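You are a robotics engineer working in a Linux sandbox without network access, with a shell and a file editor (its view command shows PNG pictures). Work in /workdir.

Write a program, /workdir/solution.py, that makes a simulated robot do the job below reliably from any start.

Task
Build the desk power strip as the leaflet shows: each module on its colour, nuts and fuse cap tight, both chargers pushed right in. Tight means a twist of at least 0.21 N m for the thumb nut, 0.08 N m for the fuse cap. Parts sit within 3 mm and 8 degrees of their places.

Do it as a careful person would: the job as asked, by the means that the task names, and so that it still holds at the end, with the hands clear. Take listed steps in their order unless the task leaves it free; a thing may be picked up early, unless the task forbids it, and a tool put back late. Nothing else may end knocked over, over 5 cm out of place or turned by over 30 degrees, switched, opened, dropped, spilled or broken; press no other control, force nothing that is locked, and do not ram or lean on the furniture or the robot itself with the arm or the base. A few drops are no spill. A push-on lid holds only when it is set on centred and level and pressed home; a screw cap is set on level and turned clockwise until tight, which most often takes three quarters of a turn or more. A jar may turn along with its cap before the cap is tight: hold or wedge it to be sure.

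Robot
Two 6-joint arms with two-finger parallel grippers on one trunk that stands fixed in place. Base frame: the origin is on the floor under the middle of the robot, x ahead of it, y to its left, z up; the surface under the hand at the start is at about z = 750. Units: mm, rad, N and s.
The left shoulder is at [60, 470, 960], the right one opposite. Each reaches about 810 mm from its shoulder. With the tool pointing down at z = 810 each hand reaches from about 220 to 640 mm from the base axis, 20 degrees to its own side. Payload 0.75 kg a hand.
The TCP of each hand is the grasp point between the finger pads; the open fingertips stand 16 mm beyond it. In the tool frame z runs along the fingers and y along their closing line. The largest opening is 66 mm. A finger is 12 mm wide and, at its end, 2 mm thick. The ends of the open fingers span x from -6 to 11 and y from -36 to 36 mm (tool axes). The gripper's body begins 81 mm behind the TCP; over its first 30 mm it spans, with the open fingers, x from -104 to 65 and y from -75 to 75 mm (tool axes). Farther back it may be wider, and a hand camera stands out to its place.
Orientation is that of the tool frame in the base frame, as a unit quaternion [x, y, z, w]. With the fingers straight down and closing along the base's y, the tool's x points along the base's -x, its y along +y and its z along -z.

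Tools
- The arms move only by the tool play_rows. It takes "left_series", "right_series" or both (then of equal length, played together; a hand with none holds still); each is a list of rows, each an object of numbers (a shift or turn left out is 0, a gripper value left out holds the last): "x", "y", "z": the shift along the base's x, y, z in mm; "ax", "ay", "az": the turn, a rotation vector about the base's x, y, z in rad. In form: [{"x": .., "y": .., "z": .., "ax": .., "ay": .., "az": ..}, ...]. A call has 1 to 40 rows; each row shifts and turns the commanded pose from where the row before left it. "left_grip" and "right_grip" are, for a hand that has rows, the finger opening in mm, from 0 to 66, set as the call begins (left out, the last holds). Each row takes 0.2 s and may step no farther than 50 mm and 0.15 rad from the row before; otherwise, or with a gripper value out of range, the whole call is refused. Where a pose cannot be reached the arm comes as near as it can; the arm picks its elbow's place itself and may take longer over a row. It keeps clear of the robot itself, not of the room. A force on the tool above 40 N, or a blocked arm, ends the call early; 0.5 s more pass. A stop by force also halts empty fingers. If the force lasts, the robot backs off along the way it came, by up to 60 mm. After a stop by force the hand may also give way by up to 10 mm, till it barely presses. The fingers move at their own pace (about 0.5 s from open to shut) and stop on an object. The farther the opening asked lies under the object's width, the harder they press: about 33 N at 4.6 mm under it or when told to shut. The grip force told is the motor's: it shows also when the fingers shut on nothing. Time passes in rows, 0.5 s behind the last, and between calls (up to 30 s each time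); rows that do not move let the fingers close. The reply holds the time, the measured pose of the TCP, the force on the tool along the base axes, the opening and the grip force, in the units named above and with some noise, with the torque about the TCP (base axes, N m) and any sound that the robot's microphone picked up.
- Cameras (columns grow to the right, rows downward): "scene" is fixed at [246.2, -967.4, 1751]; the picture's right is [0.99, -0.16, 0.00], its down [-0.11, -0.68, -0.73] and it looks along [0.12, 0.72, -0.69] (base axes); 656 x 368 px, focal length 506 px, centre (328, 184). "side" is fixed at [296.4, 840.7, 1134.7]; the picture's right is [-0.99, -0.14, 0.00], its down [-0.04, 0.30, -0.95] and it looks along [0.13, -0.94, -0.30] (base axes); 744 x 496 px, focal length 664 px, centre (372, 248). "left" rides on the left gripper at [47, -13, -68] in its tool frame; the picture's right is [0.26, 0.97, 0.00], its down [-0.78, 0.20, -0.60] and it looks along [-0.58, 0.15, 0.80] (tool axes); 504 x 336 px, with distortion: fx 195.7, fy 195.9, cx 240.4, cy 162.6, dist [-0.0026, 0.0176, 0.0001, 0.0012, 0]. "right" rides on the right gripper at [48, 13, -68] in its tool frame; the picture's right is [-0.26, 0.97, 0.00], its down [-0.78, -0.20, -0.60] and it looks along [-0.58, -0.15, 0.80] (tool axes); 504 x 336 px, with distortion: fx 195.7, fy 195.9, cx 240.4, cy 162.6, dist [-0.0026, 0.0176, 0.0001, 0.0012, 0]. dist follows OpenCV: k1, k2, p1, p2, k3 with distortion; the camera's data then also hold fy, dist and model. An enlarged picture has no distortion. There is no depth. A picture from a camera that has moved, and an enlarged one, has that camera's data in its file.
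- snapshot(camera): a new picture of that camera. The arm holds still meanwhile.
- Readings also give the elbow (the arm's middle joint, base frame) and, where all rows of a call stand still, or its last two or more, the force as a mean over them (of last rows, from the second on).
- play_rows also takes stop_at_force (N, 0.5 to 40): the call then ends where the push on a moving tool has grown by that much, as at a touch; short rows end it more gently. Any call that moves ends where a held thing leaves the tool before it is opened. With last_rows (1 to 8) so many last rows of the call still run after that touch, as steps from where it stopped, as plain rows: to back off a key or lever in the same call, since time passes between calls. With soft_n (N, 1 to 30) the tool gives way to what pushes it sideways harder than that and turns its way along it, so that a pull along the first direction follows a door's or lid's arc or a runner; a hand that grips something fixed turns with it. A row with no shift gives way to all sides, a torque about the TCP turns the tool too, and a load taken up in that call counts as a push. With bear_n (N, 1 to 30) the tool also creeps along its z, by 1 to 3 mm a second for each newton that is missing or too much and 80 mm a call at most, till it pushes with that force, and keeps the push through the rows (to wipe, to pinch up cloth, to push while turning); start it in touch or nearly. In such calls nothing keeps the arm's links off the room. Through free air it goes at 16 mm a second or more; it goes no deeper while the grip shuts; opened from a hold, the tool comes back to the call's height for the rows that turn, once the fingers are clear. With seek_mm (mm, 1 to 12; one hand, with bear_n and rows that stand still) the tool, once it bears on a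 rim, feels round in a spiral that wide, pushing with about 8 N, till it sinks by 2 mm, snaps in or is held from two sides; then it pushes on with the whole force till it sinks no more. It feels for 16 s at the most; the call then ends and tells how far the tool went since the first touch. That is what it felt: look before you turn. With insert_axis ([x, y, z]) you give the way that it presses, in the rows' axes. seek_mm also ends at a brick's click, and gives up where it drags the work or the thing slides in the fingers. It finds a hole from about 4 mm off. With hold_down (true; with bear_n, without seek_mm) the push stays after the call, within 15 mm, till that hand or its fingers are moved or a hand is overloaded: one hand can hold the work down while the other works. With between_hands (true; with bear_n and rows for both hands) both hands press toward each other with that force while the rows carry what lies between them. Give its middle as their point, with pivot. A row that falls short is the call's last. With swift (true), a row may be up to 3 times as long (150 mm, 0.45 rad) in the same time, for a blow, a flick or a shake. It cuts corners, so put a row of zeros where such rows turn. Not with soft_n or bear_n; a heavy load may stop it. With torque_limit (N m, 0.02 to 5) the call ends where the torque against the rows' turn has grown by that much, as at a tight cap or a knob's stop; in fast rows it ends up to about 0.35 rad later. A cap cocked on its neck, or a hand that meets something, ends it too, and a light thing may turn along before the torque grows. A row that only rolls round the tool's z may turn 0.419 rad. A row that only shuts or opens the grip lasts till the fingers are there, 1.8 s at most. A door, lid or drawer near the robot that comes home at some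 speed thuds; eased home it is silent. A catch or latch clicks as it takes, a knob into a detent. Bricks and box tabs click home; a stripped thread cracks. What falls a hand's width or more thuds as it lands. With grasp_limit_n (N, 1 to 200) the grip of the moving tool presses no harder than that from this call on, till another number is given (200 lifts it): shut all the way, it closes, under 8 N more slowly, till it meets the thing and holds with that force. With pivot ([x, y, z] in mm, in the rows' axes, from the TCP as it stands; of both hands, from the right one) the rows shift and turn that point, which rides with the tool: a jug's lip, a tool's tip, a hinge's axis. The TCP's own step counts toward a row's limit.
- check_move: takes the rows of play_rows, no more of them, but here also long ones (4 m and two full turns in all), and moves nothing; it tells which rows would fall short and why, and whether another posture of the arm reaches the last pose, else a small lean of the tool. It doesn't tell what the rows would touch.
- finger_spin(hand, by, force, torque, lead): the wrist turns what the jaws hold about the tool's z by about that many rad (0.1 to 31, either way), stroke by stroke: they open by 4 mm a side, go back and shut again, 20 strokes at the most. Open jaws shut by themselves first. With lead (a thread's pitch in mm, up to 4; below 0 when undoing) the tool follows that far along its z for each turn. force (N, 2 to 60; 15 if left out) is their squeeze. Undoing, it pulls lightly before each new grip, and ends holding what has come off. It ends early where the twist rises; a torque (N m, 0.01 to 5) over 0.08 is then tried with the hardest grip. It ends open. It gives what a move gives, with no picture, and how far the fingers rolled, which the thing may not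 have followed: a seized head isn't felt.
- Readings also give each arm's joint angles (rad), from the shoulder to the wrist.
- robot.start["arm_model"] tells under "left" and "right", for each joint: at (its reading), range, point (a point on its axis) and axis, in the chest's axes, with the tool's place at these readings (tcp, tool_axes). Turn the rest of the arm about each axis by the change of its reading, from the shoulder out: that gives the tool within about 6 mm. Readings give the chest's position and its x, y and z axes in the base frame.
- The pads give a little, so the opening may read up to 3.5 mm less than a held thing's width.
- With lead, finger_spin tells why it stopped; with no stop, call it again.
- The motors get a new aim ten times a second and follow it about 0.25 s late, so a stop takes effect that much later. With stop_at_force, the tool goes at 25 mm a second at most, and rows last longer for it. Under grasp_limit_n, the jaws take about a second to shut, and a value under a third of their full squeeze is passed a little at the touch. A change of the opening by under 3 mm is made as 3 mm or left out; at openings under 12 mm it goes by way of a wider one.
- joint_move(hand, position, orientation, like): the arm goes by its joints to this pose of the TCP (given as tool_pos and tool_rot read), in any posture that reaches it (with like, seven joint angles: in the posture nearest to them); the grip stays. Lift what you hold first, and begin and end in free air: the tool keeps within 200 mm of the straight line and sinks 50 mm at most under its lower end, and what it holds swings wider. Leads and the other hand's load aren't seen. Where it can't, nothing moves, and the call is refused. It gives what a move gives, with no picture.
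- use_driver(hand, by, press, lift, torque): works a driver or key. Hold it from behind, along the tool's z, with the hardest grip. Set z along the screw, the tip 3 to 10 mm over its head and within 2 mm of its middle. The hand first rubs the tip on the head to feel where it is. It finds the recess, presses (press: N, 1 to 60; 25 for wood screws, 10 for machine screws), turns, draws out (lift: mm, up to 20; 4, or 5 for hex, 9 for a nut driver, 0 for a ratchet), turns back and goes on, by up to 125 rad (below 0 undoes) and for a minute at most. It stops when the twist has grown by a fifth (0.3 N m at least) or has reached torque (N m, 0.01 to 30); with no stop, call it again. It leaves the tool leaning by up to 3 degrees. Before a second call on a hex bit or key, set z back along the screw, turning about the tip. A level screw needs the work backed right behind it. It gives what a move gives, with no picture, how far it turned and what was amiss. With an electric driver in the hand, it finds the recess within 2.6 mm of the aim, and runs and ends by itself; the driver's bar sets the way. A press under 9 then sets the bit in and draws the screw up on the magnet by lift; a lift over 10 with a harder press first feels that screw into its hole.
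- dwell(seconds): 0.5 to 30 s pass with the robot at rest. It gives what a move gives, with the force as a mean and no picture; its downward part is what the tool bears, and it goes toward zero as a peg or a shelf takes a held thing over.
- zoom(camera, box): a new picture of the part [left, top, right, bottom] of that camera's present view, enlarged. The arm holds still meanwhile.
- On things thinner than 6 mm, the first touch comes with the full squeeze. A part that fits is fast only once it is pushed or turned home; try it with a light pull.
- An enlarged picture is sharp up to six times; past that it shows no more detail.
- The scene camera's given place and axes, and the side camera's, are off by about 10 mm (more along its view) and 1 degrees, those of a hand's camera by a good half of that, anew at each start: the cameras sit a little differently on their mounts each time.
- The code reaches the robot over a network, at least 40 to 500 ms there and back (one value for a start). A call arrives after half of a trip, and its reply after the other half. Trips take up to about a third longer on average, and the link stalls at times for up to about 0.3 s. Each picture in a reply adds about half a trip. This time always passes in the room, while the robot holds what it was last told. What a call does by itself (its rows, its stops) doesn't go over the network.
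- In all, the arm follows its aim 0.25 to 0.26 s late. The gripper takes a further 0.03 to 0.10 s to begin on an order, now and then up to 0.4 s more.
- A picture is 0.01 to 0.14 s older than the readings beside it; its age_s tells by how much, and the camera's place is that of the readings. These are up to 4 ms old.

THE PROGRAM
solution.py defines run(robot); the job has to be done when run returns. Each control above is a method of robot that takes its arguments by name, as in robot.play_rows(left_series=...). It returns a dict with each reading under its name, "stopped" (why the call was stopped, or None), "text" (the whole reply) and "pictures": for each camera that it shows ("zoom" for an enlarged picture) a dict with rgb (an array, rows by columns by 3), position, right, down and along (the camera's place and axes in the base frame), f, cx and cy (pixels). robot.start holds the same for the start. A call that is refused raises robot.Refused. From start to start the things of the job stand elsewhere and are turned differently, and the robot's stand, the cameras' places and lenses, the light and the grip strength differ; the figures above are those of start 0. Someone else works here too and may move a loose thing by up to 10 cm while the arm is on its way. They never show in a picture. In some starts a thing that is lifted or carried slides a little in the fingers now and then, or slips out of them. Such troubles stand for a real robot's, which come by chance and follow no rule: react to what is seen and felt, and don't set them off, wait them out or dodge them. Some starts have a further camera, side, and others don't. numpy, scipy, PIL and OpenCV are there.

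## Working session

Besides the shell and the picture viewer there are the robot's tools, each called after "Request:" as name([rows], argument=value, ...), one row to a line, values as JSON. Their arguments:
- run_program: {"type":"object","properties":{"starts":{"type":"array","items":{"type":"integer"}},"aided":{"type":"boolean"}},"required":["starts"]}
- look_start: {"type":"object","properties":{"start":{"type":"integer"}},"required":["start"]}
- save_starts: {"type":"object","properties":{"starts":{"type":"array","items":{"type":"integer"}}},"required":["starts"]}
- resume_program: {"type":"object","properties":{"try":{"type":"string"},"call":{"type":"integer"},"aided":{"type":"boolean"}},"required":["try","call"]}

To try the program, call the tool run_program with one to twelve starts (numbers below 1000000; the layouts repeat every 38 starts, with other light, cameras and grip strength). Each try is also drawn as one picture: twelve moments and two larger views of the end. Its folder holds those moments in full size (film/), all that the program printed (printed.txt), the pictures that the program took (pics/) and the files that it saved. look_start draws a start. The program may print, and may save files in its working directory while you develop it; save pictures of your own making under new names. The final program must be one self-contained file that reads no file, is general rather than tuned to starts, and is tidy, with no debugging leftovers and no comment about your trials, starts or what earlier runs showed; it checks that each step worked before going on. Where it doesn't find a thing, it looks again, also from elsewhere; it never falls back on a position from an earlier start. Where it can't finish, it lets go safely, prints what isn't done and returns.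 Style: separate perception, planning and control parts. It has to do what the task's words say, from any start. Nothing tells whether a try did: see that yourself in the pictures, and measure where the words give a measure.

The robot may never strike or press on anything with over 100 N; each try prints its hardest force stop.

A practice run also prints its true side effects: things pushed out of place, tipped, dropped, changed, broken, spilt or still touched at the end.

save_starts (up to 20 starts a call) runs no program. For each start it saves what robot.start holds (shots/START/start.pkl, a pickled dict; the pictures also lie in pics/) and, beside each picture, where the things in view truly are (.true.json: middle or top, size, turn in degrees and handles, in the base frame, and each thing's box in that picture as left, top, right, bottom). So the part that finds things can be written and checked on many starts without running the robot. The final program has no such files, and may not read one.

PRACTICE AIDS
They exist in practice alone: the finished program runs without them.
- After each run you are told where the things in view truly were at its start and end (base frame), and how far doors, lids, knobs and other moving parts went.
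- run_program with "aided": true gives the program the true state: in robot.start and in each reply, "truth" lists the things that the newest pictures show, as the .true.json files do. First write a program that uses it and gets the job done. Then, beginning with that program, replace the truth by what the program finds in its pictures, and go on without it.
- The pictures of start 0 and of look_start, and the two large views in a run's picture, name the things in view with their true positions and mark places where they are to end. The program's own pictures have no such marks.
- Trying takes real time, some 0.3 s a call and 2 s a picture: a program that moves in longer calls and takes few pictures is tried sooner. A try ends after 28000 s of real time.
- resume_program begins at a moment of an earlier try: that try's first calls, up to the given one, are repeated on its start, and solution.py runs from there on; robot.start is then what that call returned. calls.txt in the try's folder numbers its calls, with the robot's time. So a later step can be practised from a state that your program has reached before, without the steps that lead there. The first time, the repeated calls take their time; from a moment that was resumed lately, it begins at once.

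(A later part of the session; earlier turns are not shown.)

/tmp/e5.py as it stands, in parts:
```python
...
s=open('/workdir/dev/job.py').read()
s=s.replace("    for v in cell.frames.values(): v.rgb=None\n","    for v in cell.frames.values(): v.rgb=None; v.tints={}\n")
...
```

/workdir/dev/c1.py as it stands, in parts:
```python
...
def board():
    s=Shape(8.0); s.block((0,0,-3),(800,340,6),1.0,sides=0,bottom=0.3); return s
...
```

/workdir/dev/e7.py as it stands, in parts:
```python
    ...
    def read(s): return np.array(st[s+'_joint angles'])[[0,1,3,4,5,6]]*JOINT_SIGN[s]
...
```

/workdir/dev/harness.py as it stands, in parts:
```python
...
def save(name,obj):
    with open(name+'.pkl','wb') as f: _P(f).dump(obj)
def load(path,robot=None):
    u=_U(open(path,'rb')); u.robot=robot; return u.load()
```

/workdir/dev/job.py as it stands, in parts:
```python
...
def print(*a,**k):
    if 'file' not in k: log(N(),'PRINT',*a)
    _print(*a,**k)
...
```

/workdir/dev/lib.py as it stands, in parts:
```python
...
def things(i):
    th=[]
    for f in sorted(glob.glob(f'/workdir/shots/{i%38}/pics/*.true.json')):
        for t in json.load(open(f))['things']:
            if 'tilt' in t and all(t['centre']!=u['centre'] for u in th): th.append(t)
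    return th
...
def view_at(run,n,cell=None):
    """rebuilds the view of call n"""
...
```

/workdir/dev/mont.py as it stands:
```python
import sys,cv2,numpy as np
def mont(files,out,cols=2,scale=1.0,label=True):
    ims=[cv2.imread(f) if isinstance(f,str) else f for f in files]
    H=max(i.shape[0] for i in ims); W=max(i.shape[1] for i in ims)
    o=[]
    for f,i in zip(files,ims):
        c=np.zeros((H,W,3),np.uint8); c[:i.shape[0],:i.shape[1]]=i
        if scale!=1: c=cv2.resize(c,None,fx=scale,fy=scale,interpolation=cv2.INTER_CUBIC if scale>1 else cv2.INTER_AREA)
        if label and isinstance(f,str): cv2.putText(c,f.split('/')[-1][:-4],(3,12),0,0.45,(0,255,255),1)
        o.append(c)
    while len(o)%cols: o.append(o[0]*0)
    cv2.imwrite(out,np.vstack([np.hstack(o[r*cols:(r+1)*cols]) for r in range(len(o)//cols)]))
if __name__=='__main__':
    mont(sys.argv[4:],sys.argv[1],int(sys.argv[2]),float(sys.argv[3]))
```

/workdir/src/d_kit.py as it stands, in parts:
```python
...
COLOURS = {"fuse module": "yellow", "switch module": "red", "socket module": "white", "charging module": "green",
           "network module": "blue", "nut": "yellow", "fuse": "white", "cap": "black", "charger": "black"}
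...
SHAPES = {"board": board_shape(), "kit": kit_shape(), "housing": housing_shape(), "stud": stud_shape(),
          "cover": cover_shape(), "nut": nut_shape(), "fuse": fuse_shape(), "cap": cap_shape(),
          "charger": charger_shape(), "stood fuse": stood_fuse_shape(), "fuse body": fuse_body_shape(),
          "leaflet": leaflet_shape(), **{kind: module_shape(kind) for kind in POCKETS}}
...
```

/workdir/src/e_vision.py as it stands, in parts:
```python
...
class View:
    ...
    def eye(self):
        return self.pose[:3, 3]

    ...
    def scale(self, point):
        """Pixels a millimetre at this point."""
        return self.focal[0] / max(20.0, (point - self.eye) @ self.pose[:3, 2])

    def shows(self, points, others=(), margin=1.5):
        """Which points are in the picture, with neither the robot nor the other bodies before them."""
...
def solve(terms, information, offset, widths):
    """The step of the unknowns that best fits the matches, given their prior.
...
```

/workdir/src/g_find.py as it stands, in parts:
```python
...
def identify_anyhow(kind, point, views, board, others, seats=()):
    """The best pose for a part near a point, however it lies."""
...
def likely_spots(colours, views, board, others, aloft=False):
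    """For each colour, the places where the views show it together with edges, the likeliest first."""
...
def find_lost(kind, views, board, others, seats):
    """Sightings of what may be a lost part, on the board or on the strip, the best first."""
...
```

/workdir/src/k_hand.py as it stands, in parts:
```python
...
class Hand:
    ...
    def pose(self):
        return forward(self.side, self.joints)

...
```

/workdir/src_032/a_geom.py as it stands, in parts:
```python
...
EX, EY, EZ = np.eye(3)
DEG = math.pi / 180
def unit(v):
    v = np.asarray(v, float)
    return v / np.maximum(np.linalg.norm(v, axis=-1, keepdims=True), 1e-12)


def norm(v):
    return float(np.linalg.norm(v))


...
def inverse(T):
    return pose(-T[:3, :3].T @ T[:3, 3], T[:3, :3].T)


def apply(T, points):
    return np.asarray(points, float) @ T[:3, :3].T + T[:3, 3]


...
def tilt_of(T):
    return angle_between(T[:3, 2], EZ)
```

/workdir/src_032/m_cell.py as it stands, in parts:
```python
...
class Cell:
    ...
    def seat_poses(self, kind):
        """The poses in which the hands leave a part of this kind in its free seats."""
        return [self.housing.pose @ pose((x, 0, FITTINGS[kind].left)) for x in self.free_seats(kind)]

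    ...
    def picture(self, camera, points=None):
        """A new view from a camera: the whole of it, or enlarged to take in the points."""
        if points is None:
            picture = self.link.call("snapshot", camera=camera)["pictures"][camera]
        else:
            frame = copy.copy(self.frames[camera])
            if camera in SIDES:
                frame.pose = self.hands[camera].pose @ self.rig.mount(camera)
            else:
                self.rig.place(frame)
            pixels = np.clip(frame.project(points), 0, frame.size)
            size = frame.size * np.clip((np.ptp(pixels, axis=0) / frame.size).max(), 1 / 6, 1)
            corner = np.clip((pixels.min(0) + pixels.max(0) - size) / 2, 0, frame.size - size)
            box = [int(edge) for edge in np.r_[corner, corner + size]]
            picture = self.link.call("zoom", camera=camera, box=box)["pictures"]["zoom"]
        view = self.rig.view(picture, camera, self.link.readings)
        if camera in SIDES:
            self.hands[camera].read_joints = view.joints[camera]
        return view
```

View /tmp/m.png

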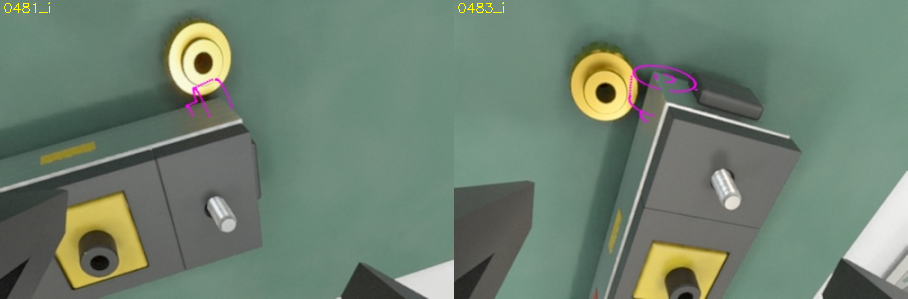

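```bash
cd /workdir; cat dev/lib.py dev/t38.py; grep -n "COLOURS\|RESTS\|ON_SIDE" src/d_kit.py; sed -n '/^def promising/,/^def /p;/^def track/,/^def /p' src/e_vision.py
```

```text
import sys; sys.path.insert(0,"/workdir/dev")
import glob,json,pickle,os,sys,time
for _f in sorted(glob.glob('/workdir/src/[a-z]_*.py')): exec(compile(open(_f).read(),_f,'exec'))
from mont import mont
np.set_printoptions(suppress=True,linewidth=200,precision=2)
def load_picture(f):
    j=json.load(open(f[:-4]+'.json')); j['rgb']=cv2.imread(f)[...,::-1].copy(); return j
def things(i):
    th=[]
    for f in sorted(glob.glob(f'/workdir/shots/{i%38}/pics/*.true.json')):
        for t in json.load(open(f))['things']:
            if 'tilt' in t and all(t['centre']!=u['centre'] for u in th): th.append(t)
    return th
def overlay(view,bodies,z=2,robot=False,gamma=0.7,others=True):
    im=cv2.resize((255*(view.rgb[...,::-1]/255.)**gamma).astype(np.uint8),None,fx=z,fy=z,interpolation=cv2.INTER_CUBIC)
    def dots(P,c):
        for p in (view.project(P)+0.5)*z-0.5:
            if abs(p).max()<5000: cv2.circle(im,tuple(np.round(p*4).astype(int)),3,c,-1,cv2.LINE_AA,2)
    for k,(sh,T) in enumerate(bodies):
        dots(visible_edges(view,sh,T,[b for j,b in enumerate(bodies) if j!=k and others])[0],(255,0,255))
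    if robot:
        for sh,T in view.robot: dots(apply(T,sh.skin[np.abs(sh.normals).sum(1)==0]),(0,255,255))
    return im
exec(open('/workdir/dev/harness.py').read().replace("LOG=open('dev.txt','a')","LOG=sys.stdout"))
def calls(run):
    f=open(run+'/log.pkl','rb'); out=[]
    while True:
        try: out.append(pickle.load(f))
        except Exception: return out
def view_at(run,n,cell=None):
    """rebuilds the view of call n"""
    L=calls(run); cs=sorted(int(os.path.basename(f)[1:-4]) for f in glob.glob(run+'/c*.pkl'))
    if cell is None: cell,_=load(run+'/c%d.pkl'%max(c for c in cs if c<n))
    rd=dict(cell.link.readings)
    for e in L:
        if e['n']<=n: rd.update({k:v for k,v in e.items() if k!='pictures'})
    e=[e for e in L if e['n']==n][0]; cam=e['call'][1]['camera']; pic=dict(list(e['pictures'].values())[0])
    order=[x['n'] for x in L if x['pictures']]
    fs=sorted(glob.glob(run+'/pics/*.png'),key=lambda f:int(os.path.basename(f).split('_')[0]))
    for f in fs:
        j=json.load(open(f[:-4]+'.json'))
        if np.allclose(j['position'],pic['position'],atol=.051) and abs(j['f']-pic['f'])<.06 and abs(j['cx']-pic['cx'])<.06: pic['rgb']=cv2.imread(f)[...,::-1].copy(); break
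    v=cell.rig.view(pic,cam,rd); v.n=n; return cell,v
exec(open('/workdir/dev/lib.py').read())
def case(run,ns,wide):
    run='runs/032_start'+run; cell=None; V=[]
    for n in ns: cell,v=view_at(run,n,cell); v.jitter=3e-3; V.append(v)
    part=[p for p in cell.parts if p.kind=='nut' and p.seat is None and not p.sure][0]; B=cell.board.pose; others=cell.things(cell.board,part)
    def say(s): return s.pose is not None and ('%.2f'%s.score,apply(inverse(B),apply(s.pose,part.shape.centre)).round(0).tolist(),int(tilt_of(s.pose)/DEG))
    t=time.time()
    if wide: print(run,ns,[say(s) for s in find_lost('nut',V,B,others,cell.seat_poses('nut'))],'%.1f s'%(time.time()-t))
    else:
        point=np.r_[part.middle[:2], min(part.middle[2], top_at(part.middle, others, B) + 16)]
        print(run,ns,[say(identify('nut',point,V,B,others,l)) for l in range(3)],'%.1f s'%(time.time()-t))
case('49',(521,524),0); case('49',(526,528),1); case('49',(540,542),1)
case('50',(413,415),1); case('50',(429,431),0); case('51',(435,437),1); case('51',(445,447),0); case('51',(463,465),1)
19:COLOURS = {"fuse module": "yellow", "switch module": "red", "socket module": "white", "charging module": "green",
38:UPRIGHT, ON_SIDE, ON_EDGE, UPSIDE_DOWN = np.eye(3), rot(-90 * DEG * EY), rot(90 * DEG * EX), rot(math.pi * EY)
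39:RESTS = {"nut": (UPRIGHT, UPSIDE_DOWN, ON_SIDE), "fuse": (ON_SIDE,), "cap": (UPRIGHT, ON_SIDE, UPSIDE_DOWN),
40:         "charger": (ON_SIDE, ON_EDGE, UPSIDE_DOWN), "cover": (UPRIGHT,),
41:         **{kind: (UPRIGHT, ON_SIDE, ON_EDGE, UPSIDE_DOWN) for kind in POCKETS}}
42:USUAL_RESTS = {kind: rests[:2 if kind in ("nut", "cap") else 1] for kind, rests in RESTS.items()}
def promising(shape, starts, shifts, views, step, others=(), count=3, margin=1.5, colour=None):
    """Of the start poses, each shifted in all these ways, the few whose edges and colour fit the views best."""
    scores = np.zeros((len(starts), len(shifts)))
    for view in views:
        blur = 0.45 * step * view.scale(apply(starts[0], shape.centre))
        field = view.field(max(1.0, 1.4 ** round(math.log(blur, 1.4))))
        for k, T in enumerate(starts):
            points, tangents, weights = visible_edges(view, shape, T, others, margin, max(70, int(shape.radius)))
            if len(points) > 8:
                found = view.look_up(field, view.project(points + shifts[:, None]))
                scores[k] += (found * edge_directions(view, points, tangents, weights)).sum((1, 2))
            if len(points) > 8 and colour:
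                inside = 0.8 * points[::4] + 0.2 * apply(T, shape.centre)
                scores[k] += 0.25 * view.colour_at(colour, inside + shifts[:, None]).mean(1)
    best = []
    for _ in range(count):
        k, n = np.unravel_index(scores.argmax(), scores.shape)
        best.append(shifted(starts[k], shifts[n]))
        alike = [norm(difference(T, starts[k])[3:]) * shape.radius < 3 * step for T in starts]
        scores[np.ix_(alike, np.linalg.norm(shifts - shifts[n], axis=1) < 1.6 * step)] = -np.inf
    return best


def steps_within(spread, step):
def track(shape, T, views, sigma, spread, sweep, others=(), centre=None, axes=np.eye(3), margin=1.5):
    """Fits a shape that may have slid in the plane of the first two axes.

    It may have gone by spread along them and turned by sweep about the third. A fit that lies
    away from T has to be clearly the better one.
    """
    centre = shape.centre if centre is None else centre
    step = max(1.5, spread / 7)
    angles = steps_within(sweep, max(sweep / 4, 1.5 * step / shape.radius))
    starts = [swung(T, apply(T, centre), angle * axes[:, 2]) for angle in angles]
    shifts = np.array(list(itertools.product(steps_within(spread, step), repeat=2))) @ axes[:, :2].T
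    starts = [T] + promising(shape, starts, shifts, views, step, others, 2, margin)
    return best_fit([fit_pose(shape, start, views, sigma, 1.5 * step, others, centre, axes, margin)
                     for start in starts], 0.03)
```

```bash
cd /workdir; sed -n '1,150p' src/e_vision.py; sed -n '/^COLOURS/,/^STANDS/p' src/d_kit.py | head -40
```

```text
# ======================================================================================
# Perception: pictures, and poses fitted to the edges in them.
# ======================================================================================

def ramp(values, none, full):
    return np.clip((values - none) / (full - none), 0, 1)


def greenness(rgb):
    """How much each pixel looks like the board."""
    r, g, b = np.moveaxis(np.log(cv2.blur(rgb, (3, 3)).astype(np.float32) + 8), -1, 0)
    return np.clip((np.minimum(g - r, 3 * (g - b)) - 0.12) / 0.15, 0, 1)


def likeness(colour, rgb, board_light):
    """How much these pixel values look like a colour, from 0 to 1."""
    r, g, b = np.moveaxis(np.log(rgb + 8), -1, 0)
    light = rgb.mean(-1) / board_light
    grey = ramp(np.abs(r - g), 0.3, 0.17) * ramp(np.abs(b - g), 0.4, 0.25)
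    return {"yellow": ramp(g - b, 0.45, 0.75) * ramp(r - g, -0.15, 0) * ramp(r - g, 0.8, 0.55),
            "red": ramp(r - g, 0.5, 0.8),
            "green": ramp(g - r, 0.4, 0.6) * ramp(g - b, 0.22, 0.42),
            "blue": ramp(b - g, 0.2, 0.4),
            "white": grey * ramp(light, 0.9, 1.5),
            "black": grey * ramp(light, 1.1, 0.7)}[colour]


class View:
    """A picture, the camera's pose, and the bodies of the robot that stand in the way."""

    jitter = 1.2e-3  # the angle by which the camera's aim may be off

    def __init__(self, picture, camera):
        self.camera = camera
        self.rgb = picture["rgb"]
        self.size = np.array(self.rgb.shape[1::-1])
        axes = np.c_[picture["right"], picture["down"], picture["along"]]
        self.read = pose(picture["position"], Rotation.from_matrix(axes).as_matrix())
        self.pose = self.read
        self.focal = np.array([picture["f"], picture.get("fy", picture["f"])])
        self.centre = np.array([picture["cx"], picture["cy"]]) - 0.5
        self.dist = picture.get("dist")
        self.joints, self.openings = {}, {}
        self.robot, self.tints = [], {}

    @property
    def eye(self):
        return self.pose[:3, 3]

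    def smooth(self):
        return cv2.GaussianBlur(self.rgb.astype(np.float32), (0, 0), 0.7)

    def field(self, blur):
        """Where edges are and which way they run: the gradient's doubled angle, blurred."""
        gx, gy = cv2.Sobel(self.smooth, -1, 1, 0) / 8, cv2.Sobel(self.smooth, -1, 0, 1) / 8
        xx, yy, xy = (gx * gx).sum(2), (gy * gy).sum(2), (gx * gy).sum(2)
        return cv2.GaussianBlur(np.dstack([xx - yy, 2 * xy]) / (xx + yy + 25)[..., None], (0, 0), blur)

    def colour_at(self, colour, points):
        """How much the picture shows a colour at each of these points."""
        if colour not in self.tints:
            sample = self.rgb[::4, ::4]
            board = sample[greenness(sample) > 0.7]
            light = np.median(board.mean(1)) if len(board) > 200 else 65.0
            self.tints[colour] = likeness(colour, self.smooth, light)
        return self.look_up(self.tints[colour], self.project(points))

    def move(self, by):
        """Moves the camera, with the fingers before it."""
        self.pose = by @ self.pose
        self.robot[:2] = [(shape, by @ T) for shape, T in self.robot[:2]]

    def project(self, points):
        """Pixels of points; what lies behind the camera lands far outside the picture."""
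        local = (points - self.eye) @ self.pose[:3, :3]
        depth = local[..., 2:]
        flat = np.where(depth > 5, np.clip(local[..., :2] / np.maximum(depth, 5), -9, 9), 9)
        if self.dist is not None:
            k1, k2, p1, p2, k3 = self.dist
            x, y = flat[..., :1], flat[..., 1:]
            r2 = np.minimum(x * x + y * y, 4)
            skew = np.concatenate([2 * p1 * x * y + p2 * (r2 + 2 * x * x),
                                   p1 * (r2 + 2 * y * y) + 2 * p2 * x * y], -1)
            flat = flat * (1 + r2 * (k1 + r2 * (k2 + r2 * k3))) + skew
        return flat * self.focal + self.centre

    def inside(self, pixels, border=2):
        return ((pixels >= border) & (pixels <= self.size - 1 - border)).all(-1)

    def look_up(self, image, pixels):
        """The image's values at the pixels, zero outside of it."""
        index = np.clip(np.rint(pixels).astype(int), 0, self.size - 1)
        values = image[index[..., 1], index[..., 0]]
        return values * self.inside(pixels, 0).reshape(values.shape[:pixels.ndim - 1] + (1,) * (image.ndim - 2))

    def scale(self, point):
        """Pixels a millimetre at this point."""
        return self.focal[0] / max(20.0, (point - self.eye) @ self.pose[:3, 2])

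    def shows(self, points, others=(), margin=1.5):
        """Which points are in the picture, with neither the robot nor the other bodies before them."""
        shown = self.inside(self.project(points))
        for bodies, grow in ((self.robot, margin), (others, -0.1)):
            for shape, T in bodies:
                if shown.any():
                    back = inverse(T)
                    shown[shown] = ~shape.hides(apply(back, points[shown]), apply(back, self.eye), grow)
        return shown


def visible_edges(view, shape, T, others=(), margin=1.5, most=400):
    """Places, tangents and weights of the shape's edge points that the view shows."""
    eye = apply(inverse(T), view.eye)
    points, tangents, weights = shape.edges(eye)
    kept = np.flatnonzero((weights > 0) & view.inside(view.project(apply(T, points))))
    kept = kept[::1 + len(kept) // (2 * most)]
    kept = kept[~shape.hides(points[kept], eye, -0.15)]
    kept = kept[view.shows(apply(T, points[kept]), others, margin)]
    return apply(T, points[kept]), tangents[kept] @ T[:3, :3].T, weights[kept]


class Match:
    """For each visible edge point of a shape, the nearest edges in the picture, across it."""

    def __init__(self, view, shape, T, reach, others=(), margin=1.5):
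        """reach is how far to search, in pixels."""
        self.view = view
        self.points, tangents, self.weights = visible_edges(view, shape, T, others, margin)
        self.count = len(self.points)
        self.across = unit(cross(self.points - view.eye, tangents))
        if self.count:
            self._measure(tangents, reach)

    def _measure(self, tangents, reach):
        view = self.view
        pixels = view.project(self.points)
        along = unit(view.project(self.points + 0.1 * tangents) - pixels)
        normal = np.c_[-along[:, 1], along[:, 0]]
        gain = ((view.project(self.points + 0.1 * self.across) - pixels) * normal).sum(1) / 0.1
        self.across *= np.sign(gain)[:, None]
        self.gain = np.maximum(np.abs(gain), 1e-3)
        step = 0.5 if reach < 8 else 1.0
        offsets = np.arange(-reach - 2 * step, reach + 2.1 * step, step)
        profile = 0
        for slide in (-1.5, 0, 1.5):
            at = ((pixels + slide * along)[:, None] + offsets[:, None] * normal[:, None]).astype(np.float32)
COLOURS = {"fuse module": "yellow", "switch module": "red", "socket module": "white", "charging module": "green",
           "network module": "blue", "nut": "yellow", "fuse": "white", "cap": "black", "charger": "black"}
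ROUND = ("nut", "fuse", "cap")

# How a part goes in: what it goes on or into, and the heights in the housing at which it
# begins to enter, at which the hand lets go of it, and at which it ends.
Fitting = collections.namedtuple("Fitting", "mate entry left rest")
FITTINGS = {**dict.fromkeys(POCKETS, Fitting(None, HOUSING_TOP, POCKET_FLOOR, POCKET_FLOOR)),
            "cover": Fitting("stud", STUD_TOP, 48.0, HOUSING_TOP),
            "nut": Fitting("stud", STUD_TOP, 54.7, HOUSING_TOP + COVER_THICKNESS),
            "fuse": Fitting("fuse module", POCKET_FLOOR + NECK_TOP, 48.0, 48.0),
            "cap": Fitting("fuse module", POCKET_FLOOR + NECK_TOP, 53.3, 49.0),
            "charger": Fitting("socket module", POCKET_FLOOR + MODULE_TOP, 34.2, 34.2)}

# A thread's pitch, the twist that the task asks for, and the twist to aim at, in N m.
Thread = collections.namedtuple("Thread", "pitch tight aim")
THREADS = {"nut": Thread(1.25, 0.21, 0.38), "cap": Thread(3.0, 0.08, 0.2)}

# The rotations in which a part lies still, and those in which it is mostly found.
UPRIGHT, ON_SIDE, ON_EDGE, UPSIDE_DOWN = np.eye(3), rot(-90 * DEG * EY), rot(90 * DEG * EX), rot(math.pi * EY)
RESTS = {"nut": (UPRIGHT, UPSIDE_DOWN, ON_SIDE), "fuse": (ON_SIDE,), "cap": (UPRIGHT, ON_SIDE, UPSIDE_DOWN),
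         "charger": (ON_SIDE, ON_EDGE, UPSIDE_DOWN), "cover": (UPRIGHT,),
         **{kind: (UPRIGHT, ON_SIDE, ON_EDGE, UPSIDE_DOWN) for kind in POCKETS}}
USUAL_RESTS = {kind: rests[:2 if kind in ("nut", "cap") else 1] for kind, rests in RESTS.items()}


def board_shape():
    """The board with the stands of the chargers and the fuse."""
    shape = Shape(6.0, 60.0)
    shape.block((0, 0, -3), (*BOARD_SIZE, 6), 1.0, top=2.0, sides=0, bottom=0.6)
    shape.spacing, shape.grain = 3.0, 8.0
    for x, y in STANDS["charger"]:
        shape.block((x, y, 8), (36, 44, 16), top=0.7, sides=0.7, bottom=0.4)
    shape.tube(*STANDS["fuse"][0], *FUSE_STAND, bottom=0.5)
    return shape


def ladder(shape, opening, low, high):
    """The bars of a frame with six openings."""
    middle, height = (low + high) / 2, high - low
```

```bash
cd /workdir; cat dev/harness.py; cat > dev/bench_make.py <<'E'
exec(open('/workdir/dev/lib.py').read())
import re,functools as ft
calls=ft.lru_cache(None)(calls)
os.makedirs('/workdir/dev/bench',exist_ok=True)
for run in sys.argv[1:]:
    L=open(run+'/dev.txt').read().split('\n'); C=calls(run); pics=[e['n'] for e in C if e['pictures'] and e['call'][0] in('zoom','snapshot')]
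    seen=set()
    for i,l in enumerate(L):
        m=re.match(r'(\d+) (INSPECT|SEARCH) (.*)',l)
        if not m: continue
        n,what,kind=int(m[1]),m[2],m[3]
        tr=[];k=None
        for l2 in L[i:]:
            m2=re.match(r'(\d+) +true (.*?) \[(.*?)\] tilt (\d+)',l2)
            if m2 and m2[2].endswith(kind) and k in (None,m2[1]): k=m2[1]; tr.append((np.array(m2[3].split(),float),int(m2[4])))
            elif k: break
        ns=[p for p in pics if p>n][:2]
        nxt=[int(x.split()[0]) for x in L[i+1:] if re.match(r'\d+ (INSPECT|SEARCH|PRINT|PLAN)',x)]
        if len(ns)<2 or nxt and nxt[0]<ns[1]: continue
        cell=None;V=[]
        for p in ns: cell,v=view_at(run,p,cell); v.jitter=3e-3; V.append(v)
        B=cell.board.pose
        known=[apply(inverse(B),p.middle) for p in cell.parts if p.kind==kind and p.sure and p.pose is not None]
        tr=[t for t in tr if all(norm(t[0]-q)>18 for q in known)]
        lost=[p for p in cell.parts if p.kind==kind and not p.sure]
        if not lost or not tr: continue
        others=cell.things(cell.board,*lost)
        vis=[t for t in tr if all(v.shows(apply(B,t[0]+8*EZ)[None],others).all() for v in V)]
        if not vis: continue
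        key=(what,kind,tuple(V[0].eye.round(-1)),tuple(V[1].eye.round(-1)),tuple(vis[0][0].round(-1)))
        if key in seen: continue
        seen.add(key)
        rays=[(v.eye,unit(v.pose[:3,:3]@np.r_[(v.size/2-v.centre)/v.focal,1])) for v in V]
        point=np.linalg.solve(sum(np.eye(3)-np.outer(d,d) for _,d in rays),sum((np.eye(3)-np.outer(d,d))@e for e,d in rays))
        name='%s_%04d_%s'%(run[5:].replace('_start','-'),n,what[0])
        save('/workdir/dev/bench/'+name,(cell,V,kind,vis,point))
        print(name,kind,[(t[0].tolist(),t[1]) for t in vis],apply(inverse(B),point).round(0))
E
export OMP_NUM_THREADS=1; time python3 dev/bench_make.py runs/033_start52 runs/033_start54 runs/033_start78 runs/033_start81 2>&1 | tail -100 | cut -c1-140
```

```text
# ---- development harness
import pickle,os,sys,time,traceback
np.set_printoptions(suppress=True,linewidth=200,precision=2)
class Spy:
    def __init__(s,robot):
        s._r=robot; s.start=robot.start; s.Refused=robot.Refused; s.n=0; s.pics=0; s.f=open('log.pkl','ab'); s.truth={}; s.last=None; s.note(robot.start)
    def note(s,o):
        if o.get('truth'): s.last=o['truth']
    def __getattr__(s,name):
        if name.startswith('_'): raise AttributeError(name)
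        def call(**k):
            o=getattr(s._r,name)(**k); s.n+=1; s.note(o)
            e={a:b for a,b in o.items() if a!='pictures'}; e['call']=(name,k); e['n']=s.n
            e['pictures']={c:{a:b for a,b in p.items() if a!='rgb'} for c,p in o.get('pictures',{}).items()}
            pickle.dump(e,s.f); s.f.flush(); return o
        return call
LOG=open('dev.txt','a')
def log(*a): print(*a,file=LOG,flush=True)
class _P(pickle.Pickler):
    def persistent_id(s,o):
        if isinstance(o,Spy): return 'robot'
        if isinstance(o,Shape):
            for k,v in ALLSHAPES.items():
                if v is o: return k
        if isinstance(o,type) and o.__name__ in CLASSES and o is globals().get(o.__name__): return 'class '+o.__name__
    def reducer_override(s,o):
        if isinstance(o,View): o.__dict__.pop('smooth',None)
        return NotImplemented
class _U(pickle.Unpickler):
    def persistent_load(s,k): return s.robot if k=='robot' else globals()[k[6:]] if k.startswith('class ') else ALLSHAPES[k]
CLASSES={k for k,v in list(globals().items()) if isinstance(v,type) and v.__module__==Cell.__module__}
ALLSHAPES={**SHAPES,'f-':FINGERS[-1],'f+':FINGERS[1],'pl':PALMS['left'],'pr':PALMS['right'],'link':LINK,'trunk':TRUNK[0],'fl':FEET['left'][0],'fr':FEET['right'][0]}
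def save(name,obj):
    with open(name+'.pkl','wb') as f: _P(f).dump(obj)
def load(path,robot=None):
    u=_U(open(path,'rb')); u.robot=robot; return u.load()
033-52_0583_S nut [([-204.0, -15.0, 8.0], 180)] [-321.  -69.   60.]
033-52_0598_S nut [([-204.0, -15.0, 8.0], 180)] [-204.    2.   16.]
033-52_0651_I nut [([-193.0, 34.0, 54.0], 180)] [-198.   33.   46.]
033-52_0656_S nut [([-193.0, 34.0, 54.0], 180)] [-200.   18.   14.]
033-52_0675_S nut [([-193.0, 34.0, 54.0], 180)] [-86. -56.   0.]
033-52_0680_I nut [([-193.0, 34.0, 54.0], 180)] [-138.   29.   17.]
033-52_0706_I nut [([-193.0, 34.0, 54.0], 180)] [-160.   43.   34.]
033-52_0724_S nut [([-193.0, 34.0, 54.0], 180)] [-198.   18.   14.]
033-52_0743_S nut [([-193.0, 34.0, 54.0], 180)] [-89. -54.   5.]
033-52_0748_I nut [([-193.0, 34.0, 54.0], 180)] [-139.   29.   15.]
033-52_0774_I nut [([-193.0, 34.0, 54.0], 180)] [-160.   53.   45.]
033-52_0877_S fuse [([-97.0, 87.0, 3.0], 90)] [-105.  136.   20.]
033-52_0885_I fuse [([-97.0, 87.0, 3.0], 90)] [-101.  104.  -22.]
033-52_0891_I fuse [([-97.0, 87.0, 3.0], 90)] [-93.  92. -18.]
033-52_0898_I fuse [([-97.0, 87.0, 3.0], 90)] [-96.  94. -19.]
033-52_0912_I fuse [([-97.0, 87.0, 3.0], 90)] [-90.  91. -26.]
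033-52_0926_I cap [([351.0, 30.0, 13.0], 90)] [352.  21.   2.]
033-52_1090_I charger [([90.0, 135.0, 13.0], 90)] [107.  96.   5.]
033-52_1096_S charger [([90.0, 135.0, 13.0], 90)] [112.  98.   6.]
033-52_1100_I charger [([90.0, 135.0, 13.0], 90)] [ 85. 146.   1.]
033-52_1106_I charger [([90.0, 135.0, 13.0], 90)] [ 84. 147.   2.]
033-52_1112_I charger [([90.0, 135.0, 13.0], 90)] [ 84. 146.  -1.]
033-52_1118_I charger [([90.0, 135.0, 13.0], 90)] [ 86. 145.   1.]
033-52_1130_I charger [([90.0, 135.0, 13.0], 90)] [ 85. 145.   0.]
033-54_0227_I charging module [([-58.0, -102.0, 17.0], 0)] [ -65. -112.    1.]
033-54_0246_I charging module [([-60.0, -104.0, 17.0], 0)] [ -66. -114.   -1.]
033-54_0377_I nut [([-7.0, -3.0, 8.0], 180)] [-11.  -7.  -6.]
033-54_0382_S nut [([-7.0, -3.0, 8.0], 180)] [-18. -19.   4.]
033-54_0390_I nut [([-7.0, -3.0, 8.0], 180)] [-22.  -4.  -6.]
033-54_0394_S nut [([-7.0, -3.0, 8.0], 180)] [131. -62.  63.]
033-54_0408_I nut [([-239.0, 85.0, 8.0], 0)] [-243.   77.   -9.]
033-54_0539_I nut [([-8.0, -1.0, 8.0], 180)] [-27.  -8.  -8.]
033-54_0547_S nut [([-8.0, -1.0, 8.0], 180)] [132. -64.  60.]
033-54_0574_I nut [([-8.0, -1.0, 8.0], 180)] [-13.  -9. -14.]
033-54_0582_I nut [([-8.0, -1.0, 8.0], 180)] [-17.   1. -12.]
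033-54_0632_S nut [([-8.0, -1.0, 8.0], 180)] [130. -66.  57.]
033-54_0666_I nut [([-8.0, -1.0, 8.0], 180)] [-16.   1.  -9.]
033-54_0710_I nut [([-8.0, -1.0, 8.0], 180)] [-14.  -9.  -7.]
033-54_0714_S nut [([-8.0, -1.0, 8.0], 180)] [131. -67.  57.]
033-54_0740_I nut [([-8.0, -1.0, 8.0], 180)] [-12.  -8. -15.]
033-54_0748_I nut [([-8.0, -1.0, 8.0], 180)] [-9. -5. -9.]
033-54_1087_I cap [([383.0, 13.0, 13.0], 89)] [377.   5. -13.]
033-54_1131_I cap [([-44.0, -10.0, 13.0], 89)] [-74.  10.  51.]
033-54_1135_S cap [([-44.0, -10.0, 13.0], 89)] [-82.  20. -21.]
033-54_1144_I cap [([-44.0, -10.0, 13.0], 89)] [-41. -25.  -2.]
033-54_1312_I charger [([310.0, 110.0, 18.0], 51)] [299.  99.  -0.]
033-54_1320_I charger [([23.0, -22.0, 13.0], 90)] [  0. -57.   4.]
033-54_1376_I charger [([310.0, 110.0, 18.0], 51)] [303. 107.  -4.]
033-54_1383_I charger [([310.0, 110.0, 18.0], 51)] [310. 112. -13.]
033-54_1387_S charger [([310.0, 110.0, 18.0], 51)] [304. 137. -73.]
033-54_1391_I charger [([310.0, 110.0, 18.0], 51)] [309. 114. -19.]
033-54_1395_I charger [([310.0, 110.0, 18.0], 51)] [299. 104.   1.]
033-54_1456_S charger [([89.0, 36.0, 61.0], 90)] [ 37.  42. -57.]
033-54_1471_S charger [([89.0, 36.0, 61.0], 90)] [133. -65.  60.]
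033-54_1571_S charger [([89.0, 36.0, 61.0], 90)] [ 34.  44. -37.]
033-54_1667_S charger [([89.0, 36.0, 61.0], 90)] [ 34.  43. -40.]
033-78_0251_I socket module [([-61.0, -46.0, 22.0], 90)] [-72.  10. -11.]
033-78_0256_S socket module [([-61.0, -46.0, 22.0], 90)] [-88.  17. -46.]
033-78_0266_S socket module [([-61.0, -46.0, 22.0], 90)] [125. -78.  61.]
033-78_0271_I socket module [([-61.0, -46.0, 22.0], 90)] [-56. -45.  -6.]
033-78_0317_I charging module [([78.0, 37.0, 44.0], 90)] [64. 27. 28.]
033-78_0322_S charging module [([78.0, 37.0, 44.0], 90)] [70. 15. 11.]
033-78_0326_I charging module [([78.0, 37.0, 44.0], 90)] [81. 18. 21.]
033-78_0330_I charging module [([78.0, 37.0, 44.0], 90)] [98. 27. 19.]
033-81_0138_I charging module [([-310.0, 171.0, 16.0], 15)] [-308.  177.  -11.]
033-81_0192_I socket module [([83.0, 38.0, 44.0], 90)] [17. 32. 15.]
033-81_0197_S socket module [([83.0, 38.0, 44.0], 90)] [41. 29. 23.]
033-81_0205_S socket module [([83.0, 38.0, 44.0], 90)] [106. -47.  11.]
033-81_0223_S socket module [([83.0, 38.0, 44.0], 90)] [114. 131.  21.]
033-81_0233_S socket module [([83.0, 38.0, 44.0], 90)] [-140.  -62.   58.]
033-81_0250_S socket module [([83.0, 38.0, 44.0], 90)] [-122.  113.   41.]
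033-81_0278_I socket module [([83.0, 38.0, 44.0], 90)] [63. 18. 37.]
033-81_0318_I charging module [([-4.0, -116.0, 17.0], 0)] [  -4. -106.   -3.]
033-81_0396_S socket module [([83.0, 38.0, 44.0], 90)] [114. 130.  20.]
033-81_0401_I socket module [([83.0, 38.0, 44.0], 90)] [38. 42. 19.]
033-81_0409_S socket module [([83.0, 38.0, 44.0], 90)] [-139.  -63.   60.]
033-81_0414_I socket module [([83.0, 38.0, 44.0], 90)] [84. 38. 19.]
033-81_0807_I nut [([182.0, -66.0, 8.0], 0)] [186. -73.  15.]
033-81_0942_I fuse [([-112.0, 33.0, 51.0], 90)] [-116.   39.   42.]
033-81_0998_I cap [([392.0, 58.0, 12.0], 90)] [393.  55.   3.]
033-81_1003_S cap [([392.0, 58.0, 12.0], 90)] [410.  54.   8.]
033-81_1007_I cap [([392.0, 58.0, 12.0], 90)] [391.  55.  -8.]
033-81_1049_I cap [([-72.0, 121.0, 13.0], 89)] [-86.  87.   9.]
033-81_1053_S cap [([-72.0, 121.0, 13.0], 89)] [-74.  98. -42.]
033-81_1063_I cap [([-72.0, 121.0, 13.0], 89)] [-132.  149.   11.]
033-81_1085_I cap [([-72.0, 121.0, 13.0], 89)] [-44. 166.  -8.]
033-81_1089_S cap [([-72.0, 121.0, 13.0], 89)] [114. 130.  22.]
033-81_1093_I cap [([-72.0, 121.0, 13.0], 89)] [-76. 129. -14.]
033-81_1284_I charger [([-53.0, 34.0, 54.0], 61)] [-32.  36.  46.]
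033-81_1288_S charger [([-53.0, 34.0, 54.0], 61)] [-21.  32.  10.]
033-81_1342_S charger [([-53.0, 34.0, 54.0], 61)] [-139.  -62.   59.]
033-81_1361_S charger [([-53.0, 34.0, 54.0], 61)] [-111.  137.  -59.]
033-81_1572_I charger [([-71.0, -130.0, 13.0], 90)] [-62. -88.  -1.]
033-81_1577_S charger [([-71.0, -130.0, 13.0], 90)] [-73. -81. -28.]
033-81_1589_I charger [([-71.0, -130.0, 13.0], 90)] [ -65. -139.   11.]
033-81_1600_I charger [([-51.0, 34.0, 53.0], 63)] [-32.  36.  47.]
033-81_1615_I charger [([-51.0, 34.0, 53.0], 63)] [-57.  35.  28.]
033-81_1632_I charger [([-51.0, 34.0, 53.0], 63)] [-56.  27.  37.]
033-81_1656_S charger [([-71.0, -130.0, 13.0], 90), ([-51.0, 34.0, 53.0], 63)] [-138.  -62.   57.]
033-81_1670_S charger [([-51.0, 34.0, 53.0], 63)] [-109.  140.  -65.]
real	0m18.353s
user	0m15.632s
sys	0m1.471s
```

```bash
cd /workdir; cat src/b_shape.py | sed -n 6,153p; sed -n '/^def edge_directions/,/^def promising/p;/^def best_fit/,/^def /p' src/e_vision.py
```

```text
class Shape:
    """Solids (as planes and as points on their skin) and edges (as weighted points)."""

    def __init__(self, spacing=1.5, grain=4.0):
        self.spacing, self.grain = spacing, grain
        self.rows = np.zeros((0, 14))
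        self.outlines = []
        self.planes, self.firsts = np.zeros((0, 4)), []
        self.skin, self.normals = np.zeros((0, 3)), np.zeros((0, 3))
        self.centre, self.half, self.radius = np.zeros(3), np.zeros(3), 0.0

    def solid(self, corners):
        """The convex hull of the corners."""
        hull = ConvexHull(corners)
        _, distinct = np.unique(hull.equations.round(5) + 0.0, axis=0, return_index=True)
        self.firsts.append(len(self.planes))
        self.planes = np.vstack([self.planes, hull.equations[distinct]])
        points, normals = [], []
        for triangle, plane in zip(hull.points[hull.simplices], hull.equations):
            count = math.ceil(np.linalg.norm(triangle - triangle[[1, 2, 0]], axis=1).max() / self.grain)
            i, j = np.triu_indices(count + 1)
            points.append(np.c_[i, j - i, count - j] @ triangle / count)
            normals.append(np.tile(plane[:3], (len(i), 1)))
        points, normals = np.vstack(points), np.vstack(normals)
        _, kept = np.unique(np.floor(points / self.grain), axis=0, return_index=True)
        self.skin = np.vstack([self.skin, points[kept], hull.points[hull.vertices]])
        self.normals = np.vstack([self.normals, normals[kept], np.zeros((len(hull.vertices), 3))])
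        self._bound()

    def _bound(self):
        self.centre = (self.skin.min(0) + self.skin.max(0)) / 2
        self.half = self.skin.max(0) - self.centre
        self.radius = np.linalg.norm(self.skin - self.centre, axis=1).max()

    def join(self, other, at):
        """Takes in another shape, shifted to this place."""
        self.rows = np.vstack([self.rows, other.rows + np.r_[at, np.zeros(11)]])
        self.outlines += [(x + at[0], y + at[1], radius, low + at[2], high + at[2], weight)
                          for x, y, radius, low, high, weight in other.outlines]
        self.firsts += [len(self.planes) + first for first in other.firsts]
        self.planes = np.vstack([self.planes, other.planes - np.outer(other.planes[:, :3] @ at, (0, 0, 0, 1))])
        self.skin, self.normals = np.vstack([self.skin, other.skin + at]), np.vstack([self.normals, other.normals])
        self._bound()

    def box(self, centre, size, rounding=0.0):
        signs = np.array(list(itertools.product((-1, 1), repeat=3)))
        half = np.array(size, float) / 2
        self.solid(np.vstack([centre + signs * (half - rounding * (1 - axis)) for axis in np.eye(3)]))

    def prism(self, x, y, radius, low, high):
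        a = np.arange(16) * math.pi / 8
        rim = np.c_[x + radius * np.cos(a), y + radius * np.sin(a)]
        self.solid(np.vstack([np.c_[rim, np.full(16, z)] for z in (low, high)]))

    def _add_edge(self, points, tangents, weight, rounding=0.0, faces=(0, 0, 0, 0, 0, 0)):
        rows = np.zeros((len(points), 14))
        rows[:, :3], rows[:, 3:6], rows[:, 8:] = points, tangents, faces
        rows[:, 6], rows[:, 7] = weight, rounding
        if weight:
            self.rows = np.vstack([self.rows, rows])

    def line(self, a, b, weight=1.0, rounding=0.0, faces=(0, 0, 0, 0, 0, 0)):
        a, b = np.array(a, float), np.array(b, float)
        count = max(2, int(norm(b - a) / self.spacing))
        share = (np.arange(count) + 1.0) / (count + 1)
        self._add_edge(a + share[:, None] * (b - a), unit(b - a), weight, rounding, faces)

    def rectangle(self, centre, size, weight=1.0):
        """A rectangle; one of its three sizes is zero."""
        u, v = [row for row in np.diag(size) / 2 if row.any()]
        corners = [centre + i * u + j * v for i, j in ((-1, -1), (1, -1), (1, 1), (-1, 1))]
        for k in range(4):
            self.line(corners[k - 1], corners[k], weight)

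    def ring(self, centre, radius, weight=1.0):
        count = max(16, int(2 * math.pi * radius / self.spacing))
        a = np.arange(count) * 2 * math.pi / count
        cos, sin = np.cos(a), np.sin(a)
        self._add_edge(centre + radius * np.c_[cos, sin, 0 * a], np.c_[-sin, cos, 0 * a], weight)

    def frame(self, centre, size, rounding=0.0, top=1.0, sides=1.0, bottom=1.0):
        """The twelve edges of a box, weighted by where they lie."""
        half = np.array(size, float) / 2 - rounding
        for axis, s, t in itertools.product(range(3), (-1, 1), (-1, 1)):
            along = np.eye(3)[axis]
            n1, n2 = s * np.eye(3)[axis - 1], t * np.eye(3)[axis - 2]
            middle = centre + (n1 + n2) * half
            weight = sides if axis == 2 else top if (n1 + n2)[2] > 0 else bottom
            self.line(middle - along * half, middle + along * half, weight, rounding, np.r_[n1, n2])

    def block(self, centre, size, rounding=0.0, **weights):
        self.box(centre, size, rounding)
        self.frame(centre, size, rounding, **weights)

    def tube(self, x, y, radius, low, high, top=1.0, sides=1.0, bottom=1.0):
        """An upright cylinder with its two rims and its outline."""
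        self.prism(x, y, radius, low, high)
        self.ring((x, y, high), radius, top)
        self.ring((x, y, low), radius, bottom)
        self.outlines.append((x, y, radius, low, high, sides))

    def edges(self, eye):
        """Points, tangents and weights of the edges as they appear from eye (shape's frame)."""
        rows = self.rows
        points, tangents, weights = rows[:, :3].copy(), rows[:, 3:6], rows[:, 6].copy()
        soft = rows[:, 7] > 0
        if soft.any():
            sight, n1, n2 = eye - points[soft], rows[soft, 8:11], rows[soft, 11:14]
            outline = ((sight * n1).sum(1) > 0) != ((sight * n2).sum(1) > 0)
            out = unit(cross(tangents[soft], sight))
            out *= np.sign((out * (n1 + n2)).sum(1))[:, None]
            points[soft] += np.where(outline[:, None], out, unit(n1 + n2)) * rows[soft, 7:8]
            weights[soft] *= np.where(outline, 1.0, 0.3 / (1 + rows[soft, 7]))
        for x, y, radius, low, high, weight in self.outlines:
            away = eye[:2] - (x, y)
            spread = math.acos(min(1.0, radius / max(norm(away), 1e-6)))
            count = max(2, int((high - low) / self.spacing))
            z = low + (high - low) * (np.arange(count) + 1.0) / (count + 1)
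            for a in math.atan2(away[1], away[0]) + np.array([-spread, spread]):
                line = np.c_[0 * z + x + radius * math.cos(a), 0 * z + y + radius * math.sin(a), z]
                points = np.vstack([points, line])
                tangents = np.vstack([tangents, np.tile(EZ, (count, 1))])
                weights = np.r_[weights, np.full(count, weight if spread > 0.2 else 0.0)]
        return points, tangents, weights

    def gap(self, points, enough):
        """How near the points come to the solids (below zero inside of one), up to enough."""
        points = points[(np.abs(points - self.centre) < self.half + enough).all(1)]
        if not len(points):
            return enough
        heights = points @ self.planes[:, :3].T + self.planes[:, 3]
        return min(enough, np.maximum.reduceat(heights, self.firsts, axis=1).min())

    def hides(self, points, eye, grow):
        """Which of the points are hidden from eye by the solids, each grown by so much."""
        hidden = np.zeros(len(points), bool)
        rays = eye - points
        share = np.clip(((self.centre - points) * rays).sum(1) / (rays * rays).sum(1), 0, 1)
        near = np.linalg.norm(points + share[:, None] * rays - self.centre, axis=1) < self.radius + grow + 1
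        if near.any():
            height = points[near] @ self.planes[:, :3].T + (self.planes[:, 3] - grow)
            rise = rays[near] @ self.planes[:, :3].T
            crossing = -height / np.where(np.abs(rise) < 1e-9, 1e-9, rise)
            enter = np.maximum.reduceat(np.where(rise <= -1e-9, crossing, 0), self.firsts, axis=1)
            leave = np.minimum.reduceat(np.where(rise > -1e-9, crossing, 1), self.firsts, axis=1)
            hidden[near] = (np.maximum(enter, 0) < np.minimum(leave, 1)).any(1)
        return hidden
def edge_directions(view, points, tangents, weights):
    """What the view's field holds where these edge points lie on edges, weighted to a sum of one."""
    along = unit(view.project(points + 0.5 * tangents) - view.project(points))
    doubled = np.c_[along[:, 1] ** 2 - along[:, 0] ** 2, -2 * along[:, 0] * along[:, 1]]
    return doubled * weights[:, None] / weights.sum()


def promising(shape, starts, shifts, views, step, others=(), count=3, margin=1.5, colour=None):
def best_fit(fits, favour=0.0):
    """The fit that the edges bear out best; one that is mostly out of sight counts for less."""
    support, count = np.array([(fit.support, fit.count) for fit in fits]).T
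    support[0] += favour
    return fits[int(np.argmax(support * np.minimum(1.0, (count + 1) / (0.8 * count.max() + 1)) ** 0.4))]


def track(shape, T, views, sigma, spread, sweep, others=(), centre=None, axes=np.eye(3), margin=1.5):
```

```bash
cd /workdir; ls dev/bench | wc -l; cat > dev/bench.py <<'E'
exec(open('/workdir/dev/lib.py').read())
mode=sys.argv[1]; pats=sys.argv[2:] or ['']
def cases():
    last=None
    for f in sorted(glob.glob('/workdir/dev/bench/*.pkl')):
        if any(p in f for p in pats):
            cell,V,kind,vis,point=load(f)
            lost=[p for p in cell.parts if p.kind==kind and not p.sure]
            yield os.path.basename(f)[4:-4],cell,V,kind,vis,cell.things(cell.board,*lost),cell.board.pose
def judge(s,kind,vis,B):
    if s is None or s.pose is None: return False,'none'
    at=apply(inverse(B),apply(s.pose,SHAPES[kind].centre)); tilt=tilt_of(s.pose)/DEG
    p,t=min(vis,key=lambda v:norm(v[0]-at)); dt=abs(tilt-t) if kind not in('cap','fuse') else min(abs(tilt-t),abs(180-tilt-t))
    if kind=='fuse' : dt=0
    return norm((at-p)*(1,.6,1.3))<9 and dt<14,'%.2f %s %d'%(s.score,(at-p).round().astype(int).tolist(),tilt)
good=n=0; T0=time.time()
for name,cell,V,kind,vis,others,B in cases():
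    t=time.time(); p=vis[0][0]
    if mode=='spots':
        rows=[likely_spots([COLOURS[kind]],V,B,others,a)[COLOURS[kind]][:5] for a in (False,True)]
        d=[[int(min(norm((apply(inverse(B),s)-v[0])[:2]) for v in vis)) for s in r] for r in rows]
        ok=min(d[0]+d[1]+[99])<18; txt=d
    elif mode=='ident':
        ok,txt=judge(identify_anyhow(kind,apply(B,p+(7,-9,0)),V,B,others,cell.seat_poses(kind)),kind,vis,B)
    else:
        r=find_lost(kind,V,B,others,cell.seat_poses(kind)); ok,txt=judge(r[0] if r else None,kind,vis,B)
        if not ok: txt+=' later %s'%[judge(s,kind,vis,B)[0] for s in r[1:]]
    n+=1; good+=ok
    if not ok or os.environ.get('ALL'): print(name,kind,p.astype(int).tolist(),vis[0][1],'sc %.1f'%V[0].scale(apply(B,p)),'OK' if ok else 'BAD',txt,'%.0fs'%(time.time()-t),flush=True)
print(mode,good,'of',n,'%.0f s'%(time.time()-T0))
E
cd dev/bench; rm 033-52_0{891,898,912}_I* 033-52_11{06,12,18,30}_I* 033-52_0{724,743}_S* 033-52_0{748,774}_I* 033-54_0{632,714}_S* 033-54_0{710,740}_I* 033-54_1{571,667}_S* 033-54_13{76,91}_I* 033-54_0246* 033-81_0{396,409}_S* 033-81_16{32}* 2>/dev/null; ls | wc -l; cd /workdir; export OMP_NUM_THREADS=1; python3 dev/bench.py spots > /tmp/a.txt & python3 dev/bench.py ident > /tmp/b.txt; wait; cat /tmp/a.txt /tmp/b.txt
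```

```text
110
88
52_0885_I fuse [-97, 87, 3] 90 sc 2.9 BAD [[108], []] 0s
78_0266_S socket module [-61, -46, 22] 90 sc 0.9 BAD [[246, 305, 28, 285, 261], [84, 118, 198, 255, 252]] 0s
81_0197_S socket module [83, 38, 44] 90 sc 1.5 BAD [[186, 151, 234, 205, 153], [47, 63, 184, 33, 183]] 0s
81_0223_S socket module [83, 38, 44] 90 sc 1.1 BAD [[454, 193, 262, 152, 173], [52, 63, 24, 79, 240]] 0s
81_0233_S socket module [83, 38, 44] 90 sc 0.7 BAD [[269, 144, 244, 153, 219], [69, 112, 203, 258, 114]] 0s
81_0250_S socket module [83, 38, 44] 90 sc 1.1 BAD [[135, 189, 387, 212, 270], [68, 143, 203, 258, 98]] 0s
81_0401_I socket module [83, 38, 44] 90 sc 3.9 BAD [[], [63, 33, 18]] 0s
81_0414_I socket module [83, 38, 44] 90 sc 3.5 BAD [[], [42, 33, 35, 28, 22]] 0s
spots 80 of 88 8 s
52_0483_S nut [-204, -15, 8] 180 sc 1.3 BAD 0.67 [-1, 3, 0] 3 2s
52_0497_I nut [-204, -15, 8] 180 sc 2.9 BAD 0.63 [-1, 3, -2] 1 2s
52_0516_I nut [-204, -15, 8] 180 sc 3.0 BAD 0.64 [-1, 3, -2] 0 2s
52_0548_I nut [-204, -15, 8] 180 sc 2.9 BAD 0.53 [0, 4, -2] 1 2s
52_0561_S nut [-204, -15, 8] 180 sc 1.3 BAD 0.70 [0, 3, -8] 177 2s
52_0598_S nut [-204, -15, 8] 180 sc 1.3 BAD 0.67 [-1, 3, 0] 3 2s
52_0651_I nut [-193, 34, 54] 180 sc 2.8 BAD 0.77 [-2, 3, -2] 0 0s
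52_0675_S nut [-193, 34, 54] 180 sc 1.3 BAD 0.74 [-3, 4, -2] 3 0s
52_0680_I nut [-193, 34, 54] 180 sc 3.8 BAD 0.76 [-2, 3, -3] 0 0s
52_0706_I nut [-193, 34, 54] 180 sc 2.9 BAD 0.75 [-2, 3, -2] 0 0s
52_0877_S fuse [-97, 87, 3] 90 sc 1.1 BAD 0.02 [-12, 5, 0] 104 2s
54_0394_S nut [-7, -3, 8] 180 sc 0.9 BAD 0.82 [-7, -7, -4] 178 0s
54_0547_S nut [-8, -1, 8] 180 sc 0.9 BAD 0.81 [-7, -7, -4] 178 0s
54_1312_I charger [310, 110, 18] 51 sc 3.0 BAD 0.61 [7, -7, 7] 131 3s
54_1395_I charger [310, 110, 18] 51 sc 3.1 BAD 0.61 [8, -8, 10] 132 3s
54_1456_S charger [89, 36, 61] 90 sc 1.2 BAD 0.62 [-6, -5, -31] 48 6s
54_1471_S charger [89, 36, 61] 90 sc 1.0 BAD 0.83 [1, -4, -34] 65 6s
78_0317_I charging module [78, 37, 44] 90 sc 3.5 BAD 0.73 [20, -8, -20] 150 4s
78_0322_S charging module [78, 37, 44] 90 sc 1.5 BAD 0.69 [25, 4, -15] 158 4s
78_0326_I charging module [78, 37, 44] 90 sc 3.7 BAD 0.62 [-4, -4, -20] 177 4s
78_0330_I charging module [78, 37, 44] 90 sc 3.8 BAD 0.65 [2, 3, -25] 138 4s
81_0192_I socket module [83, 38, 44] 90 sc 3.2 BAD 0.76 [-11, -3, -18] 155 4s
81_0197_S socket module [83, 38, 44] 90 sc 1.5 BAD 0.65 [-1, -9, -23] 176 4s
81_0205_S socket module [83, 38, 44] 90 sc 1.0 BAD 0.74 [10, -15, -4] 129 4s
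81_0223_S socket module [83, 38, 44] 90 sc 1.1 BAD 0.75 [20, -3, -25] 173 1s
81_0233_S socket module [83, 38, 44] 90 sc 0.7 BAD 0.79 [-10, -5, 5] 108 4s
81_0250_S socket module [83, 38, 44] 90 sc 1.1 BAD 0.77 [-28, -8, -18] 174 1s
81_0278_I socket module [83, 38, 44] 90 sc 2.4 BAD 0.62 [-8, -14, 3] 118 4s
81_0401_I socket module [83, 38, 44] 90 sc 3.9 BAD 0.77 [-13, 5, -28] 172 1s
81_0414_I socket module [83, 38, 44] 90 sc 3.5 BAD 0.77 [0, 1, -29] 170 4s
81_1342_S charger [-53, 34, 54] 61 sc 0.9 BAD 0.59 [1, -14, -18] 38 8s
81_1361_S charger [-53, 34, 54] 61 sc 1.3 BAD 0.90 [7, -8, -22] 90 9s
81_1577_S charger [-71, -130, 13] 90 sc 1.5 BAD 0.53 [0, -4, 17] 30 4s
81_1670_S charger [-51, 34, 53] 63 sc 1.3 BAD 0.95 [11, -6, -35] 78 7s
ident 54 of 88 212 s
```

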